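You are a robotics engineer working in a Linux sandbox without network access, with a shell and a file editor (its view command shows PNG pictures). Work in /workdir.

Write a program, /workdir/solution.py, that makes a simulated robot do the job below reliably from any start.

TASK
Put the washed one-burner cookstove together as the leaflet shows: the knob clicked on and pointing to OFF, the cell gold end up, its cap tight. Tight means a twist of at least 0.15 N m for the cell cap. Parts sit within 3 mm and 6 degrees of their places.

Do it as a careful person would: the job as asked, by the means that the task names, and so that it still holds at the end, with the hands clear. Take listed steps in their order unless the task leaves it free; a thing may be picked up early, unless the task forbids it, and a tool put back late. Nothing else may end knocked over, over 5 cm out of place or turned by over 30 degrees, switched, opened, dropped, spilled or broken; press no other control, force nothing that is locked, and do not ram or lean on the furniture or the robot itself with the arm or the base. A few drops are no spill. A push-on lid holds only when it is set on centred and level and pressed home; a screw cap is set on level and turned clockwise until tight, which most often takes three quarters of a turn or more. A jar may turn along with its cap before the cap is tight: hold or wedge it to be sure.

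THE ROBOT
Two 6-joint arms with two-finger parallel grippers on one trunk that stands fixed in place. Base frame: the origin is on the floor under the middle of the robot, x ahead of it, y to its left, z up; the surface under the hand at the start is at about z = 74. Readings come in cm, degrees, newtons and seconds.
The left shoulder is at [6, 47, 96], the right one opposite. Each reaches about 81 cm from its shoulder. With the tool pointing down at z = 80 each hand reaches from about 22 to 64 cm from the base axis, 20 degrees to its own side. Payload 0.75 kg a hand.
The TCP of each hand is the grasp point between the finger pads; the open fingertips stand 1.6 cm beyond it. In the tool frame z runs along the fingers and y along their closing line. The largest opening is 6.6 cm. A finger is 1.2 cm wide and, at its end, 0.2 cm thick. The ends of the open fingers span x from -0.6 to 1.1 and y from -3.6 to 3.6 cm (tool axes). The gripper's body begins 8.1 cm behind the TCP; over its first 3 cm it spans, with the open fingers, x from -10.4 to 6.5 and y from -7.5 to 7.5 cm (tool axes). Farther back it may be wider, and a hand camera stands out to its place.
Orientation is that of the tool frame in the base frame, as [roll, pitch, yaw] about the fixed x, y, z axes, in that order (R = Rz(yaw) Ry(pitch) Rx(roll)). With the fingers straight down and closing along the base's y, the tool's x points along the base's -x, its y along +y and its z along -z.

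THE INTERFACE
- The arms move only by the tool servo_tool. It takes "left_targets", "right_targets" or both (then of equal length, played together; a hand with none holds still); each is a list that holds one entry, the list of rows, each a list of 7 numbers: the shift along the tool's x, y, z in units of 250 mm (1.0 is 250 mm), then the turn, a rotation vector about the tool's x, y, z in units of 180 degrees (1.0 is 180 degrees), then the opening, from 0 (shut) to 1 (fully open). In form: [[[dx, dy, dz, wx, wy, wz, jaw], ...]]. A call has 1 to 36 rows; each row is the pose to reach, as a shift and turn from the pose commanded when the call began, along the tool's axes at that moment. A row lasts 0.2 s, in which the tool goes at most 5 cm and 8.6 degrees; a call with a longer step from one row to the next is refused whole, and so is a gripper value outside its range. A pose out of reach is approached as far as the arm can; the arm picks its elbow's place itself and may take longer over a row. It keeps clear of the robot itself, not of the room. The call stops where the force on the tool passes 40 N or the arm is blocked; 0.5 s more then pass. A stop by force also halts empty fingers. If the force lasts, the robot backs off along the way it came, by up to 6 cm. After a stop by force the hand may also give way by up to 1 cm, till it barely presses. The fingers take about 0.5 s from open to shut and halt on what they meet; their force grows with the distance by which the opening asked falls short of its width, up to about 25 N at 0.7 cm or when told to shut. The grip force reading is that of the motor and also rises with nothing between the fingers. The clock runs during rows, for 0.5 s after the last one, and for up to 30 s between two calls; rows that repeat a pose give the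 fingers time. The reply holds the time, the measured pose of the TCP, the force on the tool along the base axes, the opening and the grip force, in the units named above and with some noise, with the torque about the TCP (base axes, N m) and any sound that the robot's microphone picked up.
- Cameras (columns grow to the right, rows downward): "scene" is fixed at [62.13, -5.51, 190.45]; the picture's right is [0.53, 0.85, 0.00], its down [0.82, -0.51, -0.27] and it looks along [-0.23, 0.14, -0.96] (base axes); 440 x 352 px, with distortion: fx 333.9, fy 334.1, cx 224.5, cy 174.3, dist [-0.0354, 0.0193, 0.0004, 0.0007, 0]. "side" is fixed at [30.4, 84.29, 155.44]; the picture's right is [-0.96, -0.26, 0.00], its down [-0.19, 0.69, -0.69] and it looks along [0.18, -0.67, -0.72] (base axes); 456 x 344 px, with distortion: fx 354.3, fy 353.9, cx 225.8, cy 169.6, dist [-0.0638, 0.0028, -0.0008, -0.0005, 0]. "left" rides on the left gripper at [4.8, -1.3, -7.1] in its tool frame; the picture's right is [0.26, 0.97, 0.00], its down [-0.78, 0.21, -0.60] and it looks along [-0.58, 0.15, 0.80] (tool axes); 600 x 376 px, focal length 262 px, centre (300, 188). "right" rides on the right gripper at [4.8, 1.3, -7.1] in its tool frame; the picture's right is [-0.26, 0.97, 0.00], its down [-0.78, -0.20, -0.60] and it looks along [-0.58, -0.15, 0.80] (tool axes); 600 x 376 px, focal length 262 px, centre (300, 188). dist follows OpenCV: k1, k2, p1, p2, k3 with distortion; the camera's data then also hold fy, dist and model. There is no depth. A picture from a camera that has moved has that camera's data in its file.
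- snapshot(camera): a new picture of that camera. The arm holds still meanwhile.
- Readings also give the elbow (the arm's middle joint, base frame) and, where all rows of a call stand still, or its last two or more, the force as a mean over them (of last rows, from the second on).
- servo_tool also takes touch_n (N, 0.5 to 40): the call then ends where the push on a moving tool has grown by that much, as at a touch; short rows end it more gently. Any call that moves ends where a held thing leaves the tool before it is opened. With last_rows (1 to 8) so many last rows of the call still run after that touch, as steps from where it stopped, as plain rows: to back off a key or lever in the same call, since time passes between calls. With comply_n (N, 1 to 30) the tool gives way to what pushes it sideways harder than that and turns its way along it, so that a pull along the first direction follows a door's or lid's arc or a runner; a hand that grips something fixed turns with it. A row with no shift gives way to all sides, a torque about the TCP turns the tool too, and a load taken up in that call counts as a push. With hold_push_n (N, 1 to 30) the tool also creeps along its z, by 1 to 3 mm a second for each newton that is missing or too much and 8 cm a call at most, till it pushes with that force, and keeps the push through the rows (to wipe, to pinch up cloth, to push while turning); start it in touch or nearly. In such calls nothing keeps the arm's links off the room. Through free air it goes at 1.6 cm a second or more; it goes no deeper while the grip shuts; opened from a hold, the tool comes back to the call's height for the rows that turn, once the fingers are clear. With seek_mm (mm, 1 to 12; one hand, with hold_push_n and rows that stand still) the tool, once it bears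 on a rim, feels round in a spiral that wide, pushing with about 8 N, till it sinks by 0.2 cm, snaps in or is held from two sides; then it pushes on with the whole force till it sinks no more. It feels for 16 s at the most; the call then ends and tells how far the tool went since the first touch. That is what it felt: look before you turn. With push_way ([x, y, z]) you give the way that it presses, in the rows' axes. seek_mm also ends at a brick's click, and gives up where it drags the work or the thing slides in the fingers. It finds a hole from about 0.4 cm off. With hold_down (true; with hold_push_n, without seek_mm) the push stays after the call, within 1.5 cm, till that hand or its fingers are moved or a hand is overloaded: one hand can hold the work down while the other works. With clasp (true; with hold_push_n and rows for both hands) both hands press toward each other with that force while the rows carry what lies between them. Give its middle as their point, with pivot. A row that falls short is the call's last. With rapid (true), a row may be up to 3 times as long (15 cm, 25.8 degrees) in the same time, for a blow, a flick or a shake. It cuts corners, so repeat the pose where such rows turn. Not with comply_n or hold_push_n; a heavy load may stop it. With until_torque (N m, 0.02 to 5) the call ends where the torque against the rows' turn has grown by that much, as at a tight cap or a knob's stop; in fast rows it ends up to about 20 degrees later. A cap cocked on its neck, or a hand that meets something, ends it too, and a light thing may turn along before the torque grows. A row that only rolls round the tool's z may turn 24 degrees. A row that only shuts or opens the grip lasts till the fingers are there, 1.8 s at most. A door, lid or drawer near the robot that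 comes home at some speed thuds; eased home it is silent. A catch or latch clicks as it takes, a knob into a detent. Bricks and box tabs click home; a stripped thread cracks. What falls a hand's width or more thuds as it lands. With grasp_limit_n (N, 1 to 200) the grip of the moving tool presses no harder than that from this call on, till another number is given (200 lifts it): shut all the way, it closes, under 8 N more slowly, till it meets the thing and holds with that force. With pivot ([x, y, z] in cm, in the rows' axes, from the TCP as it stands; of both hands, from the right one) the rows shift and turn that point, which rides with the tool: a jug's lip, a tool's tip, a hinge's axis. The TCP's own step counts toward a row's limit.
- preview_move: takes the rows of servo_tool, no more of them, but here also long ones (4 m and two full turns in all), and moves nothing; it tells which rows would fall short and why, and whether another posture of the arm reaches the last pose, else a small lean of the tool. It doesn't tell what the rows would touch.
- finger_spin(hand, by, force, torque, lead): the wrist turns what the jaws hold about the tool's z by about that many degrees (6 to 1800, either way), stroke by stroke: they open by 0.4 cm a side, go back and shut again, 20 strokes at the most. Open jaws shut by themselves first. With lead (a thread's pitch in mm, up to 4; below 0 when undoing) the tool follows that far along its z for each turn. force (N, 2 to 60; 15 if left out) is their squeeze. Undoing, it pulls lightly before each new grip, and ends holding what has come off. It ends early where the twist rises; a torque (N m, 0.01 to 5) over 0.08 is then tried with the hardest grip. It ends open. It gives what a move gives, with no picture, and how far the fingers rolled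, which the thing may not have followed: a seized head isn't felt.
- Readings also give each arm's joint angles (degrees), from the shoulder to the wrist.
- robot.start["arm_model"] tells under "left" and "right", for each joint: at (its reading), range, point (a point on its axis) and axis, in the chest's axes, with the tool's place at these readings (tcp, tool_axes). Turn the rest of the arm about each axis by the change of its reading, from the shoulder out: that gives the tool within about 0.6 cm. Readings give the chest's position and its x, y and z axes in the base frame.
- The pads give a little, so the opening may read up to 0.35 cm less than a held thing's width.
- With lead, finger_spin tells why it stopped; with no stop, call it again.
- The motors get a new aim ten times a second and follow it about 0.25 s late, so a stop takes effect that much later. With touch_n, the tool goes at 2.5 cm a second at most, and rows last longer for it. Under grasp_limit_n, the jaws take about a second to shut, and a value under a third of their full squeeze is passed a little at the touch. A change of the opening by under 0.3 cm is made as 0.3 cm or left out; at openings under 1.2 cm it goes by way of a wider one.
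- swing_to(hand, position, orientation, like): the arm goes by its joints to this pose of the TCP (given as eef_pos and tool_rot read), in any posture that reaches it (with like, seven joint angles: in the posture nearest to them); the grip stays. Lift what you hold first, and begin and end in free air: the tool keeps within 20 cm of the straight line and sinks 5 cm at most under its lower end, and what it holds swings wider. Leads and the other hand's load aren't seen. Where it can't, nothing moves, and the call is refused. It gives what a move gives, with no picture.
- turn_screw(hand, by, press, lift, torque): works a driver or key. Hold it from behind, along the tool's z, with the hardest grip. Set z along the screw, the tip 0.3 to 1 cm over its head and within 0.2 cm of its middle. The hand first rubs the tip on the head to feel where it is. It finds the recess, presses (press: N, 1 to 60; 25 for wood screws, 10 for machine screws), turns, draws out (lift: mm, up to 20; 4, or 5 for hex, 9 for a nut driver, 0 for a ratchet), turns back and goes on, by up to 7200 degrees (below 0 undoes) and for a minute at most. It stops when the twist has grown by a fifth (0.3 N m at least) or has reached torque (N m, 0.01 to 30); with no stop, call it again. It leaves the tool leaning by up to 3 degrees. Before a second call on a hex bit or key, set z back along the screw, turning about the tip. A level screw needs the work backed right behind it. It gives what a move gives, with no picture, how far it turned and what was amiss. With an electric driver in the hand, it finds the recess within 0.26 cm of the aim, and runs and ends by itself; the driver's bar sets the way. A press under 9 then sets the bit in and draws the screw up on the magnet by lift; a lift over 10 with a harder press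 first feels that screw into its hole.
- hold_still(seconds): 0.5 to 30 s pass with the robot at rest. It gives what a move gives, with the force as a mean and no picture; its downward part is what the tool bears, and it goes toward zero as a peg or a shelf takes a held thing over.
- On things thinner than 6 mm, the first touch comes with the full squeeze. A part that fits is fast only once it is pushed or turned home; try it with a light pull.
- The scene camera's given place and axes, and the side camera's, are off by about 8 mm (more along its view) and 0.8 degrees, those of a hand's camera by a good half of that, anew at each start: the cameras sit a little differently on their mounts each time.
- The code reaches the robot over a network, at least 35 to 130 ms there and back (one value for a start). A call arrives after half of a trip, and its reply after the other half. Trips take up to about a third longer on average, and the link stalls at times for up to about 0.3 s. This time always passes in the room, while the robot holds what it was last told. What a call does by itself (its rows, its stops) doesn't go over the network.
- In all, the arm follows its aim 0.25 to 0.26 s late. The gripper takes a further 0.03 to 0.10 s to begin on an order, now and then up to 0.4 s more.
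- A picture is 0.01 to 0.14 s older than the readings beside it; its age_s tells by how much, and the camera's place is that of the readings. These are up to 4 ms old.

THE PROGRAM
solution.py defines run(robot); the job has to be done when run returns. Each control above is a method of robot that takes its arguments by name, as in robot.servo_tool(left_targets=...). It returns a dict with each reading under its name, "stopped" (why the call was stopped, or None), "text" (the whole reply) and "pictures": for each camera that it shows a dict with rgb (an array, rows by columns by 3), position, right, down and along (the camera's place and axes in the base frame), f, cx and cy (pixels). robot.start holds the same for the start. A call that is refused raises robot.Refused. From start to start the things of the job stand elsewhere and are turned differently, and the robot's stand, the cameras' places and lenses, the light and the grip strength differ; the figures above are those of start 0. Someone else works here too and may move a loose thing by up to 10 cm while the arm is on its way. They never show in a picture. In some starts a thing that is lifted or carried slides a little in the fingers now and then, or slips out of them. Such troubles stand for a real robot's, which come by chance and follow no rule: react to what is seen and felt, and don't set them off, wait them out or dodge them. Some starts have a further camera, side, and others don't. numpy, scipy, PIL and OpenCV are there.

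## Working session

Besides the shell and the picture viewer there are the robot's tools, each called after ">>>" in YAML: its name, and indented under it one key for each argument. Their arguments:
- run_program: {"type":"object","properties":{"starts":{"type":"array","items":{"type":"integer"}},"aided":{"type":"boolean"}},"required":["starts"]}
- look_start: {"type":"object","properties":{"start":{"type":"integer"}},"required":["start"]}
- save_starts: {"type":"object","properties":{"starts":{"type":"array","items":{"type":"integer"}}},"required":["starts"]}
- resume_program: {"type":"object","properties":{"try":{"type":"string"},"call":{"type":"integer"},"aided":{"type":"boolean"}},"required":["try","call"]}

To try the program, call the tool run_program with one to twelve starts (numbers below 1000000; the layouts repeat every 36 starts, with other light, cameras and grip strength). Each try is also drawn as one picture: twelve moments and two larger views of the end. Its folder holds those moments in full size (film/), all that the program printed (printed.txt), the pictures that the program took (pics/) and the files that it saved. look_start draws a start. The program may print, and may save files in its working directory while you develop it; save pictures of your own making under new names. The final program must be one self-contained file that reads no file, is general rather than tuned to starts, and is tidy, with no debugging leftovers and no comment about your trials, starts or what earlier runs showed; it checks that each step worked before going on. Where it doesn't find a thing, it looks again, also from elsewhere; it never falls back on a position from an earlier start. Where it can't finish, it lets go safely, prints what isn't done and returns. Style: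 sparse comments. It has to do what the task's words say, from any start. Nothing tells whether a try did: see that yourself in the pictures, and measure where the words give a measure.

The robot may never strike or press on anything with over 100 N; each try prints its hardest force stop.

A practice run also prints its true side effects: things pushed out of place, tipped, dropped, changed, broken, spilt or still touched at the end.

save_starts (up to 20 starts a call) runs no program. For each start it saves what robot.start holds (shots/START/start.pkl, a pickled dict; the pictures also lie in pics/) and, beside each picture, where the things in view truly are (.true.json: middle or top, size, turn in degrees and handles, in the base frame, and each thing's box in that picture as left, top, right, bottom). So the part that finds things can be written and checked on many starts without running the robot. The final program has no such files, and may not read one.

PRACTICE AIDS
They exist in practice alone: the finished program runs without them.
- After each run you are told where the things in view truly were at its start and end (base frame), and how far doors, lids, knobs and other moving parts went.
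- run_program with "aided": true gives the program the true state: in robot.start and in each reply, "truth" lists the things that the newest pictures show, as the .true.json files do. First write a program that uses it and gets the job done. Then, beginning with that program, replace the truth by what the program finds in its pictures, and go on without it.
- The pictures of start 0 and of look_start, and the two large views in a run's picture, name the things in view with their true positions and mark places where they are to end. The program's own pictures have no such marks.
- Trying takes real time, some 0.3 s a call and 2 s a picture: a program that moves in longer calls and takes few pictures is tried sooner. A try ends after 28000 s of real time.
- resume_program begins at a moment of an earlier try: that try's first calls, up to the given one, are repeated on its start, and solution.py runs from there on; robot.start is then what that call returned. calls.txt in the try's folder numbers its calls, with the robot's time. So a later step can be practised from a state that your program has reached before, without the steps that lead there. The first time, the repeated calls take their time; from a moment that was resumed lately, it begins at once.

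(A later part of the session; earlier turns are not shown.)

View /workdir/v/a.png

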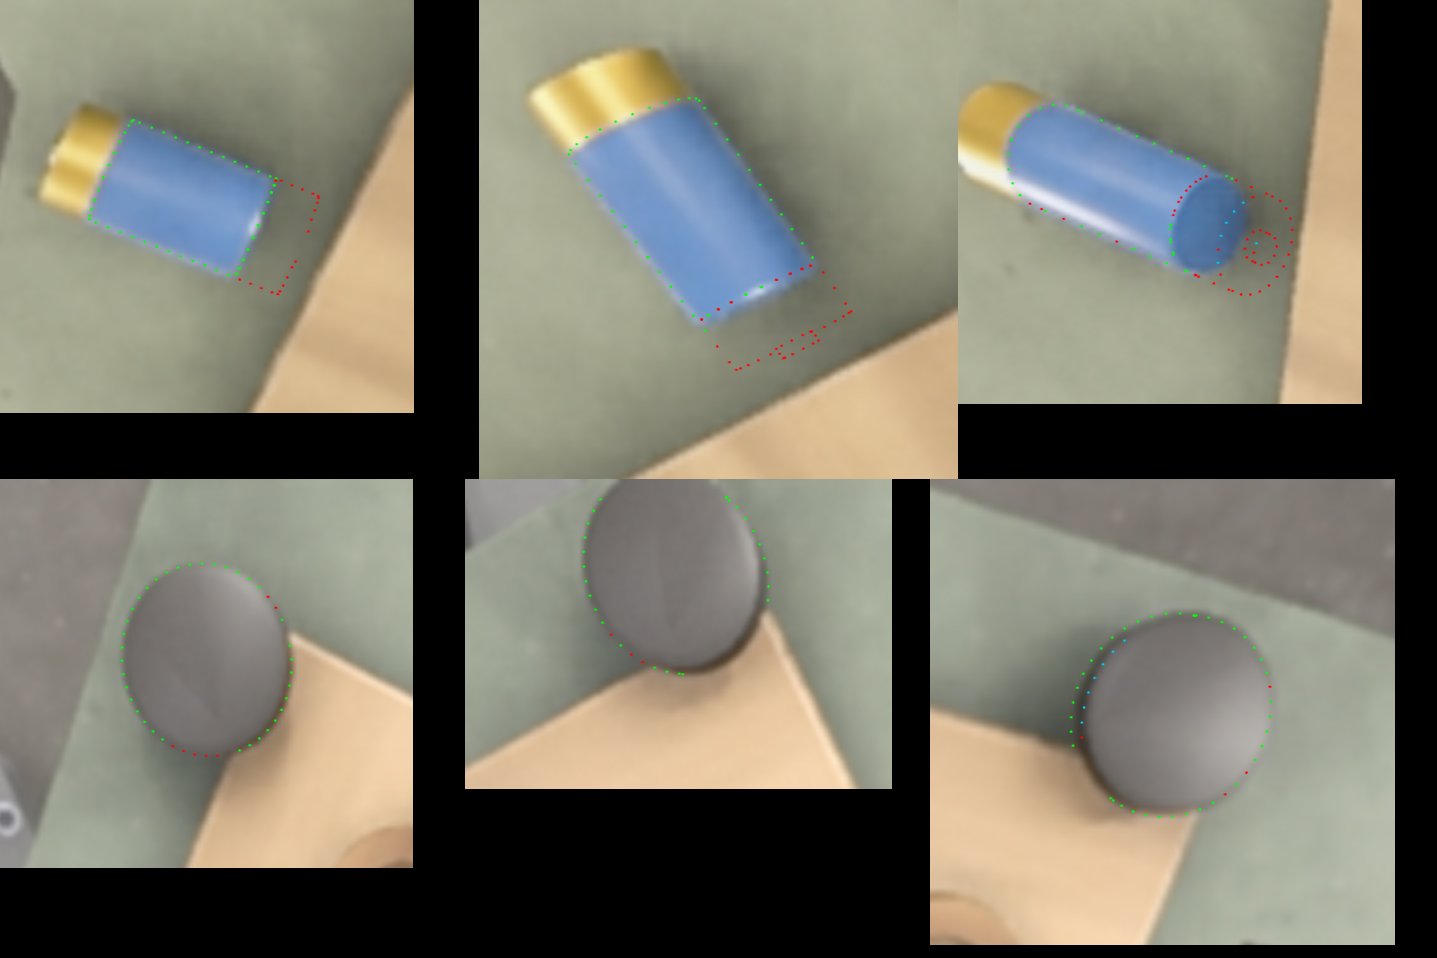

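```bash
cd /workdir && wc -l src/*.py && cat src/a_geometry.py src/b_models.py src/c_vision.py
```

```text
  218 src/a_geometry.py
  102 src/b_models.py
  181 src/c_vision.py
  234 src/d_arm.py
  279 src/e_scene.py
  244 src/f_plan.py
  293 src/g_job.py
 1551 total
"""Puts the one-burner cookstove together. Lengths are in cm, angles in degrees unless a name says otherwise."""
import itertools

import cv2
import numpy as np
from scipy.spatial import ConvexHull
from scipy.spatial.transform import Rotation

# ---------------------------------------------------------------- poses

X, Y, Z = np.eye(3)


def winner(trials):
    return max(trials, key=lambda trial: trial[0])


def cheapest(options):
    return min(options, key=lambda option: option[0])


def unit(v):
    return v / (np.linalg.norm(v, axis=-1, keepdims=True) + 1e-12)


def turn(axis, degrees):
    return cv2.Rodrigues(np.radians(degrees) * np.asarray(axis, float))[0]


def turn_vector(R):
    return Rotation.from_matrix(R).as_rotvec(degrees=True)


def angle(a, b):
    return np.degrees(np.arctan2(np.linalg.norm(np.cross(a, b)), np.dot(a, b)))


def turn_onto(a, b):
    axis = np.cross(a, b)
    return turn(unit(axis) if np.linalg.norm(axis) > 1e-9 else X, angle(a, b))


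def heading(v):
    return np.degrees(np.arctan2(v[1], v[0]))


def wrap(degrees, period=360):
    return (degrees + period / 2) % period - period / 2


def pose(p=(0, 0, 0), R=np.eye(3)):
    T = np.eye(4)
    T[:3, :3], T[:3, 3] = R, p
    return T


def inv(T):
    return np.linalg.inv(T)


def carry(T, points):
    return np.asarray(points, float) @ T[:3, :3].T + T[:3, 3]


def nudged(T, step):
    """T shifted by step[:3] and turned about its own origin by step[3:], both in the outer axes."""
    return pose(T[:3, 3] + step[:3], turn(step[3:], 1) @ T[:3, :3])


def offset(T, base):
    return np.r_[T[:3, 3] - base[:3, 3], turn_vector(T[:3, :3] @ base[:3, :3].T)]


def turned_about(T, point, R):
    return pose(point - R @ point, R) @ T


def raised(T, height):
    return pose(height * Z) @ T


# ---------------------------------------------------------------- solids

class Lathe:
    """A solid of revolution about a vertical axis; the profile is a closed polygon of (radius, height)."""

    def __init__(self, material, profile, at=(0, 0), marked=True):
        self.material, self.marked = material, marked
        self.at = np.array([*at, 0.])
        self.a = np.array(profile, float)
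        self.d = np.roll(self.a, -1, 0) - self.a
        low, high = self.a[:, 1].min(), self.a[:, 1].max()
        self.middle = self.at + Z * (low + high) / 2
        self.bound = np.hypot(self.a[:, 0].max(), (high - low) / 2)
        self.corners = np.vstack([self.circle(r, z, 24)[0] for r, z in self.a])

    def circle(self, r, z, count):
        t = (np.arange(count) + .5) * 2 * np.pi / count
        out = np.c_[np.cos(t), np.sin(t), 0 * t]
        return self.at + r * out + z * Z, np.cross(Z, out)

    def distance(self, points):
        p = points - self.at
        r, z = np.hypot(p[:, :1], p[:, 1:2]) - self.a[:, 0], p[:, 2:] - self.a[:, 1]
        dr, dz = self.d.T
        t = np.clip((r * dr + z * dz) / (dr * dr + dz * dz), 0, 1)
        gap = np.hypot(r - t * dr, z - t * dz)[:, 2 * self.a[:, 0] + dr > 0].min(1)
        crossings = ((z < 0) != (z < dz)) & ((r * dz < z * dr) == (dz > 0))
        return np.where(crossings.sum(1) % 2, -gap, gap)

    def hit(self, eye, rays):
        o = eye - self.at
        A, B, C = (rays[:, :2] ** 2).sum(1)[:, None], (rays[:, :2] @ o[:2])[:, None], o[:2] @ o[:2]
        (r0, z0), (dr, dz), rise = self.a.T, self.d.T, rays[:, 2:]
        flat = np.abs(dz) < 1e-6
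        with np.errstate(all='ignore'):
            slope = dr / np.where(flat, 1, dz)
            r, g = r0 + slope * (o[2] - z0), slope * rise
            a, b = A - g * g, B - r * g
            root = np.sqrt(b * b - a * (C - r * r))
            best = np.full(len(rays), np.inf)
            for t in ((-b - root) / a, (-b + root) / a):
                t = np.where(flat, (z0 - o[2]) / rise, t)
                along = np.where(flat, (np.sqrt(A * t * t + 2 * B * t + C) - r0) / dr, (o[2] + t * rise - z0) / dz)
                best = np.minimum(best, np.where((along >= 0) & (along <= 1) & (t > 0), t, np.inf).min(1))
        return best

    def edges(self, eye, pitch):
        spacing = pitch * np.linalg.norm(eye - self.middle)
        found = [self.circle(r, z, int(np.clip(6.3 * r / spacing, 10, 140))) for r, z in self.a if r > 0]
        o = eye - self.at
        for (r, z), (dr, dz) in zip(self.a, self.d):
            if abs(dz) < 1e-6 or r + dr / 2 <= 0:
                continue
            cosine = (r + dr / dz * (o[2] - z)) / (np.hypot(o[0], o[1]) + 1e-9)
            if abs(cosine) < 1:
                for t in np.arctan2(o[1], o[0]) + np.arccos(cosine) * np.array([-1, 1]):
                    out = np.array([np.cos(t), np.sin(t), 0])
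                    found.append(dotted(self.at + r * out + z * Z, dr * out + dz * Z, eye, pitch))
        return found


class Hull:
    """A convex solid given by its corners."""

    def __init__(self, material, corners, marked=True):
        self.material, self.marked = material, marked
        self.corners = np.array(corners, float)
        self.middle = self.corners.mean(0)
        self.bound = np.linalg.norm(self.corners - self.middle, axis=1).max()
        hull = ConvexHull(self.corners)
        self.planes = np.unique(hull.equations.round(7), axis=0)
        self.lines = [self.corners[np.delete(hull.simplices[i], k)]
                      for i, beside in enumerate(hull.neighbors) for k, j in enumerate(beside)
                      if i < j and hull.equations[i, :3] @ hull.equations[j, :3] < .97]

    def distance(self, points):
        return (points @ self.planes[:, :3].T + self.planes[:, 3]).max(1)

    def hit(self, eye, rays):
        closing = rays @ self.planes[:, :3].T + 1e-12
        t = -(self.planes[:, :3] @ eye + self.planes[:, 3]) / closing
        enter, leave = np.where(closing < 0, t, 0).max(1), np.where(closing > 0, t, np.inf).min(1)
        return np.where((enter < leave) & (enter > 0), enter, np.inf)

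    def edges(self, eye, pitch):
        return [dotted(a, b - a, eye, pitch) for a, b in self.lines]


def dotted(start, span, eye, pitch):
    """Points and tangents along a line, about pitch radians apart as seen from the eye."""
    way = unit(span)
    foot = start + way * ((eye - start) @ way)
    away = np.linalg.norm(eye - foot)
    first, last = (np.arctan2((p - foot) @ way, away) for p in (start, start + span))
    count = int(np.clip(round((last - first) / pitch), 1, 110))
    t = first + (np.arange(count)[:, None] + .5) / count * (last - first)
    return foot + away * np.tan(t) * way, np.tile(way, (count, 1))


def block(material, xs, ys, zs, yaw=0, marked=True):
    return Hull(material, np.array(list(itertools.product(xs, ys, zs))) @ turn(Z, yaw).T, marked)


def tube(material, inner, outer, low, high, **more):
    return Lathe(material, [(inner, low), (outer, low), (outer, high), (inner, high)], **more)


class Body:
    """A rigid thing: its solids and its pose."""

    def __init__(self, name, solids, T=None):
        self.name, self.solids, self.T = name, solids, T
        self.corners = np.vstack([s.corners for s in solids])

    def distance(self, points, within=3.):
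        local, gap = carry(inv(self.T), points), np.full(len(points), within)
        for solid in self.solids:
            near = np.linalg.norm(local - solid.middle, axis=1) < solid.bound + within
            if near.any():
                gap[near] = np.minimum(gap[near], solid.distance(local[near]))
        return gap


def cast(bodies, eye, rays):
    """For each ray: the distance to, the material of and the number of the first body that it meets."""
    depth, material, owner = np.full(len(rays), np.inf), np.zeros(len(rays), int), np.full(len(rays), -1)
    for k, body in enumerate(bodies):
        o, d = carry(inv(body.T), eye), rays @ body.T[:3, :3]
        for solid in body.solids:
            to = solid.middle - o
            near = np.flatnonzero(to @ to - np.maximum(d @ to, 0) ** 2 < solid.bound ** 2)
            if len(near):
                t = solid.hit(o, d[near])
                first = t < depth[near]
                near = near[first]
                depth[near], material[near], owner[near] = t[first], solid.material, k
    return depth, material, owner


# ---------------------------------------------------------------- what things look like

OTHER, DARK, STEEL, MIRROR, WOOD, STAIN, BENCH, BRASS, RED, BLUE, WHITE = range(11)
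TONE, SPREAD = np.hsplit(np.array([
    (4.85, .02, .06, .55, .060, .080),
    (4.1, .02, .037, .42, .018, .024),
    (5.0, .025, .055, .25, .015, .022),
    (4.7, .08, .13, .35, .040, .050),
    (4.9, .09, .145, .25, .020, .025),
    (4.45, .135, .185, .35, .025, .030),
    (4.75, -.015, .055, .28, .012, .018),
    (4.7, .11, .29, .35, .035, .055),
    (4.6, .40, .23, .30, .080, .050),
    (4.4, -.06, -.20, .40, .050, .090),
    (5.45, .01, .03, .15, .015, .025)]), 2)

BENCH_Z, BOARD_THICKNESS, STOVE_HEIGHT = 74., 1.2, 7.
WELL, SPINDLE = (-14, -7.5), (-14, 6.5)
OFF = -90
THREAD_PITCH = .3

# The stove's origin is on its top under the burner, the board's in the middle of its top, a part's under its middle.
STOVE = [
    block(STEEL, (-18, 10), (-12.5, 12.5), (-.02, 0)),
    block(MIRROR, (-18, 10), (-12.5, 12.5), (-6, -.02), marked=False),
    block(BRASS, (5.5, 7.5), (-15, -12.5), (-4, -2.5), marked=False),
    Lathe(DARK, [(0, 0), (1.68, 0), (1.68, 1.07), (1.555, 1.37), (1.34, 1.37), (1.2, .01), (0, .01)]),
    Lathe(DARK, [(0, 0), (1.64, 0), (1.64, .97), (1.58, 1.17), (1.35, .97), (1.35, .01), (0, .01)], WELL),
    Lathe(BRASS, [(0, 0), (.94, 0), (.94, .34), (.79, .79), (.29, .79), (.29, 2.15), (.22, 2.35), (0, 2.35)], SPINDLE),
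    Hull(RED, [(SPINDLE[0] + x, SPINDLE[1] - y, z) for x, y in ((0, 2.79), (.85, 3.7), (-.85, 3.7)) for z in (0, .02)]),
    *(block(STEEL, (7.5, 8), (-.4, .4), (0, .9), yaw, marked=False) for yaw in range(45, 360, 90))]
STOVE_ON_BOARD = pose((5.15, 0, STOVE_HEIGHT))
BOARD = [
    block(WOOD, (-16.5, 16.5), (-41, 41), (-BOARD_THICKNESS, 0)),
    tube(STAIN, 1.37, 2.2, 0, 2.2, at=(-11, 19.5)),
    tube(STAIN, 1.2, 2., 0, .6, at=(-11, 36.5)),
    tube(WOOD, 0, 1.5, 0, .65, at=(-6.5, -20), marked=False)]
WORKBENCH = [block(BENCH, (-20.5, 55), (-53, 100), (-1.3, -BOARD_THICKNESS), marked=False),
             block(OTHER, (-22, 55), (-130, 100), (-6, -1.3), marked=False),
             block(OTHER, (-14, 55), (-130, -70), (-BOARD_THICKNESS, 8), marked=False)]
LEAFLET = [Hull(OTHER, [(x, y, z) for x, z in ((21, -1.2), (30, 27), (46, -1.2)) for y in (-24, 24)], marked=False)]
ROBOT_STAND = [block(OTHER, (-20, 18), (-62, 62), (76, 85), marked=False)]


class Part(Body):
    """A loose part: its seat on the stove, how deep it goes into that, how much farther it travels as it is
    fastened, and where the fingers take it. Its patch is the ring of it that shows from above."""

    def __init__(self, name, solids, patch, seat, depth, width, tips, period=0, yaw=0, travel=0):
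        super().__init__(name, solids)
        self.seat, self.depth, self.lift = pose(seat, turn(Z, yaw)), depth, min(depth, 2.2) + 1
        self.waist, self.width, self.tips, self.period, self.travel = width, width, tips, period, travel
        self.materials, self.patch = {solid.material for solid in solids[:2]}, patch
        self.radius, self.height = np.hypot(*self.corners[:, :2].T).max(), self.corners[:, 2].max()
        self.fitted, self.sunk = False, 0

    def middle(self):
        return carry(self.T, Z * self.height / 2)


def parts_in_order():
    prongs = [block(DARK, radii, (-.27, .27), heights, yaw) for yaw in range(0, 360, 90)
              for radii, heights in (((8.32, 8.86), (.63, 5.32)), ((3.66, 8.86), (5.32, 6.95)))]
    return [
        Part('drip dish', [Lathe(STEEL, [(1.82, 0), (6.2, 0), (7.28, 1.72), (6.97, 1.72), (6.05, .15), (1.82, .15)])],
             patch=(2.2, 6.5, .8), seat=(0, 0, 0), depth=1.4, width=.25, tips=.7),
        Part('mixing tube', [Lathe(DARK, [(.8, 0), (1.2, 0), (1.2, 3.35), (2.9, 4.6), (2.9, 5.8), (2.46, 5.8),
                                          (2.46, 5.04), (.8, 4.35)])],
             patch=(0, 2.4, 4.6), seat=(0, 0, -2.2), depth=3.55, width=5.8, tips=4.5),
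        Part('brass ring', [Lathe(BRASS, [(1.1, 0), (2.2, 0), (2.2, .6), (2.89, .6), (2.9, 1.56), (2.6, 1.95),
                                          (1.2, 1.95)])],
             patch=(1.2, 2.6, 1.3), seat=(0, 0, 2.98), depth=.6, width=5.8, tips=.75),
        Part('burner top', [Lathe(DARK, [(0, 0), (.95, 0), (.95, .77), (2, .77), (2, 1.67), (0, 1.9)])],
             patch=(0, 1.7, 1.2), seat=(0, 0, 4.13), depth=.75, width=4., tips=.85),
        Part('pan support', [tube(DARK, 8.22, 8.78, 0, .63), *prongs],
             patch=(8.25, 8.75, .4), seat=(0, 0, 0), depth=.9, width=.54, tips=5.2, period=90),
        Part('collar', [Lathe(RED, [(1, 0), (2.39, 0), (2.39, .68), (2.29, .92), (1, .92)])],
             patch=(1.1, 2.2, 1), seat=(*SPINDLE, 0), depth=.8, width=4.8, tips=.2),
        Part('knob', [tube(DARK, 0, 1.9, 0, 1), block(DARK, (-1.86, 1.86), (-.57, .57), (1, 2.82)),
                      block(WHITE, (.09, 1.73), (-.22, .22), (2.82, 2.84))],
             patch=(0, 1.6, 1.2), seat=(*SPINDLE, 1.1), depth=1.25, width=1.25, tips=1.15, period=360, yaw=OFF,
             travel=.2),
        Part('cell', [tube(BLUE, 0, 1.29, 0, 3.67), tube(BRASS, 0, 1.29, 3.67, 4.78), tube(MIRROR, 0, .4, 4.78, 5)],
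             patch=(0, 1.2, 1.6), seat=(*WELL, -2.8), depth=4, width=2.6, tips=3.75),
        Part('cap', [Lathe(DARK, [(0, 2.1), (1.7, 2.1), (1.7, 0), (1.96, 0), (1.96, 2.05), (1.845, 2.39), (0, 2.39)])],
             patch=(0, 1.7, 1.3), seat=(*WELL, .8), depth=1.4, width=4., tips=.6, travel=.62)]


def finger(side):
    """One finger, with its pad at the origin."""
    def hull(sections, **more):
        return Hull(DARK, [(x, side * y, z) for z, xs, ys in sections for x in xs for y in ys], **more)
    return [hull([(1.585, (-.176, .818), (.004, .171)), (-4.5, (-2.342, 2.037), (.595, 2.844))]),
            hull([(-3.4, (-1.9, 1.85), (.5, 2.3)), (-5, (-2.6, 3.3), (.6, 3)), (-6.5, (-2.6, 3.3), (.6, 3))],
                 marked=False)]


FINGERS = {side: finger(side) for side in (1, -1)}
TIP = np.array([.32, 0, 1.585])
OPENING = 6.6


# ---------------------------------------------------------------- fitting outlines to pictures

def tones(rgb):
    """Log brightness, redness and yellowness."""
    r, g, b = np.moveaxis(rgb, -1, 0)
    total = r + g + b + 30
    return np.stack([np.log(total / 3), (r - g) / total, ((r + g) / 2 - b) / total], -1)


def camera_pose(picture):
    u, _, vt = np.linalg.svd(np.stack([picture[k] for k in ('right', 'down', 'along')], 1))
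    return pose(picture['position'], u @ vt)


class View:
    """A picture without distortion, with its camera's pose and the fingers that ride with that camera."""

    def __init__(self, picture):
        rgb = np.ascontiguousarray(picture['rgb'], np.uint8)
        self.f, self.centre = picture['f'], np.array([picture['cx'], picture['cy']]) - .5
        if picture.get('dist') is not None:
            lens, plain = (np.array([[self.f, 0, self.centre[0]], [0, fy, self.centre[1]], [0, 0, 1]])
                           for fy in (picture['fy'], self.f))
            rgb = cv2.undistort(rgb, lens, np.array(picture['dist'], float), None, plain)
        self.rgb = cv2.GaussianBlur(rgb.astype(np.float32), (0, 0), .6)
        self.size = np.array(rgb.shape[1::-1])
        self.T = camera_pose(picture)
        self.riders = []

    def project(self, points):
        p = carry(inv(self.T), points)
        return self.centre + self.f * p[..., :2] / np.maximum(p[..., 2:], 1e-3)

    def rays(self, pixels):
        return unit(np.c_[(pixels - self.centre) / self.f, np.ones(len(pixels))]) @ self.T[:3, :3].T

    def shows(self, pixels, margin=3):
        return ((pixels > margin) & (pixels < self.size - 1 - margin)).all(-1)

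    def colours(self, pixels):
        grid = np.clip(pixels, -9, 9999).astype(np.float32)
        return cv2.remap(self.rgb, grid[..., 0], grid[..., 1], cv2.INTER_CUBIC, borderMode=cv2.BORDER_REPLICATE).clip(0)

    def fingers(self):
        return [Body(b.name, b.solids, self.T @ b.T) for b in self.riders]


class Outline:
    """The edges of a body that a view should show, as points with the materials on either side."""

    def __init__(self, view, body, scene, creases=False):
        self.view, self.body = view, body
        eye = view.T[:3, 3]
        local_eye = carry(inv(body.T), eye)
        found = [e for s in body.solids if s.marked for e in s.edges(local_eye, 2.5 / view.f)]
        self.points, self.tangents = (np.vstack(column) for column in zip(*found))
        self.keep(view.shows(self.pixels()[0]))
        pixels, normals = self.pixels()
        bodies = [body] + [b for b in scene if b is not body] + view.fingers()
        depth, material, owner = (a.reshape(4, -1) for a in cast(
            bodies, eye, view.rays(np.vstack([pixels + s * normals for s in (-.15, .15, -1.8, 1.8)]))))
        behind = depth[:2] - np.linalg.norm(carry(body.T, self.points) - eye, axis=1)
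        slack = .1 + depth[:2].min(0) / view.f * 2
        clear, own = behind > -slack, (abs(behind) < 3 * slack) & (owner[:2] == 0)
        seen = clear.any(0) & own.any(0) & (clear | own).all(0) & (material[:2] == material[2:]).all(0)
        contrast = TONE[material[1]] - TONE[material[0]]
        direction = contrast / (SPREAD[material[0]] ** 2 + SPREAD[material[1]] ** 2)
        clarity = (direction * contrast).sum(1)
        self.crease = (material[0] == material[1]) & creases & (owner < len(bodies) - len(view.riders)).all(0)
        self.direction = direction / (clarity[:, None] + 1e-9)
        self.keep(seen & ((clarity > 1.2) | self.crease), 'direction', 'crease')
        self.normals, self.least = self.pixels()[1], .5 * creases

    def keep(self, chosen, *more):
        for name in ('points', 'tangents', *more):
            setattr(self, name, getattr(self, name)[chosen])

    def pixels(self):
        a, b = (self.view.project(carry(self.body.T, self.points + s * self.tangents)) for s in (0, .01))
        return a, unit(b - a)[:, ::-1] * (1, -1)

    def search(self, reach):
        """Notes the likeliest few edges of the picture across each point."""
        pixels, self.normals = self.pixels()
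        if not len(pixels):
            self.found = self.strength = np.zeros((0, 3))
            return
        steps = np.arange(-np.ceil(reach) - 2, np.ceil(reach) + 2.1, .5)
        rgb = self.view.colours(pixels[:, None] + steps[:, None] * self.normals[:, None])
        slope = np.linalg.norm(rgb[:, 2:] - rgb[:, :-2], axis=2)
        before, here, after = slope[:, 2:-4], slope[:, 3:-3], slope[:, 4:-2]
        tone = (tones(rgb) * self.direction[:, None]).sum(2)
        likeness = np.where(self.crease[:, None], .5, np.clip(1.8 * (tone[:, 8:] - tone[:, :-8]) - .2, self.least, 1))
        strength = likeness * here ** 2 / (here ** 2 + 40) * ((here >= before) & (here > after))
        where = steps[4:-4] + .25 * np.clip((after - before) / (2 * here - before - after + 1e-6), -1, 1)
        best = np.argsort(-strength * (1 + here / 200), axis=1)[:, :3]
        self.strength = np.take_along_axis(strength, best, 1)
        self.found = np.take_along_axis(where, best, 1) + (pixels * self.normals).sum(1)[:, None]

    def misses(self, scale):
        """How far each point lies from its edge (pixels), and how much that edge is trusted."""
        miss = self.found - (self.view.project(carry(self.body.T, self.points)) * self.normals).sum(1)[:, None]
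        trust = self.strength / (1 + (miss / scale) ** 2) ** 2
        rows, best = np.arange(len(miss)), trust.argmax(1)
        return miss[rows, best], trust[rows, best]

    def slopes(self, about):
        """How the points' pixels move across their edges as the body shifts, and turns about a point."""
        world = carry(self.body.T, self.points)
        p = carry(inv(self.view.T), world)
        g = np.c_[self.normals, -(self.normals * p[:, :2]).sum(1) / p[:, 2]] * self.view.f / p[:, 2:]
        g = g @ self.view.T[:3, :3].T
        return np.c_[g, np.radians(np.cross(world - about, g))]

    def agreement(self):
        """The marks that the points earn for lying on edges of the right kind, and the most they could."""
        self.search(2)
        weight = np.where(self.crease, .6, 1)
        return self.misses(2.)[1] @ weight, np.where(self.crease, .4, 1) @ weight

    def evidence(self):
        self.search(2)
        return (self.misses(2.)[1] * (1 + self.crease) - .35).sum()


class Free:
    """A view's or body's pose that a fit may change, with what is known of it beforehand."""

    def __init__(self, thing, doubt):
        self.thing, self.prior, self.doubt, self.knowledge = thing, thing.T, doubt, np.linalg.inv(doubt)


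def give(shift, twist, axes=np.eye(3), lever=np.zeros(3)):
    """The covariance of a pose that may be off by so much along and about axes that lie a lever's length away."""
    spread = np.block([[axes, np.radians(np.cross(axes.T, lever)).T], [np.zeros((3, 3)), axes]])
    return spread @ np.diag(np.r_[np.ones(3) * shift, np.ones(3) * twist] ** 2) @ spread.T


def fit(pairs, frees, scene, reaches):
    """Moves the free poses till the outlines of the (view, body) pairs lie on the pictures' edges."""
    for reach in reaches:
        outlines = [Outline(v, b, scene, reach <= 3 and isinstance(b, Part)) for v, b in pairs]
        for outline in outlines:
            outline.search(reach)
        for scale in np.geomspace(reach, max(reach / 3, .9), 5):
            H, pull = np.zeros((6 * len(frees),) * 2), np.zeros(6 * len(frees))
            for k, free in enumerate(frees):
                part = slice(6 * k, 6 * k + 6)
                H[part, part], pull[part] = free.knowledge, -free.knowledge @ offset(free.thing.T, free.prior)
            for outline in outlines:
                if len(outline.points):
                    miss, trust = outline.misses(scale)
                    signs = [(f.thing is outline.body) - (f.thing is outline.view) for f in frees]
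                    J = np.hstack([s * outline.slopes(f.thing.T[:3, 3]) if s else np.zeros((len(miss), 6))
                                   for s, f in zip(signs, frees)])
                    weighted = J.T * trust / scale ** 2
                    H, pull = H + weighted @ J, pull + weighted @ miss
            spread = np.linalg.inv(H)
            for k, (free, step) in enumerate(zip(frees, (spread @ pull).reshape(-1, 6))):
                free.thing.T = nudged(free.thing.T, step)
                free.doubt = spread[6 * k:6 * k + 6, 6 * k:6 * k + 6]
    return outlines


def agreement(outlines):
    earned, most = np.sum([outline.agreement() for outline in outlines], axis=0)
    return earned / (most + 5)


def best_fit(starts, doubt, thing, pairs, scene, reaches):
    """Fits one pose from several starts and keeps the best; gives its agreement and what the fit knows of it."""
    trials, prior = [], thing.T
    for start in starts:
        thing.T = prior
        free = Free(thing, doubt)
        thing.T = start
        trials.append((agreement(fit(pairs, [free], scene, reaches)), thing.T, free))
    quality, thing.T, free = winner(trials)
    return quality, free
```

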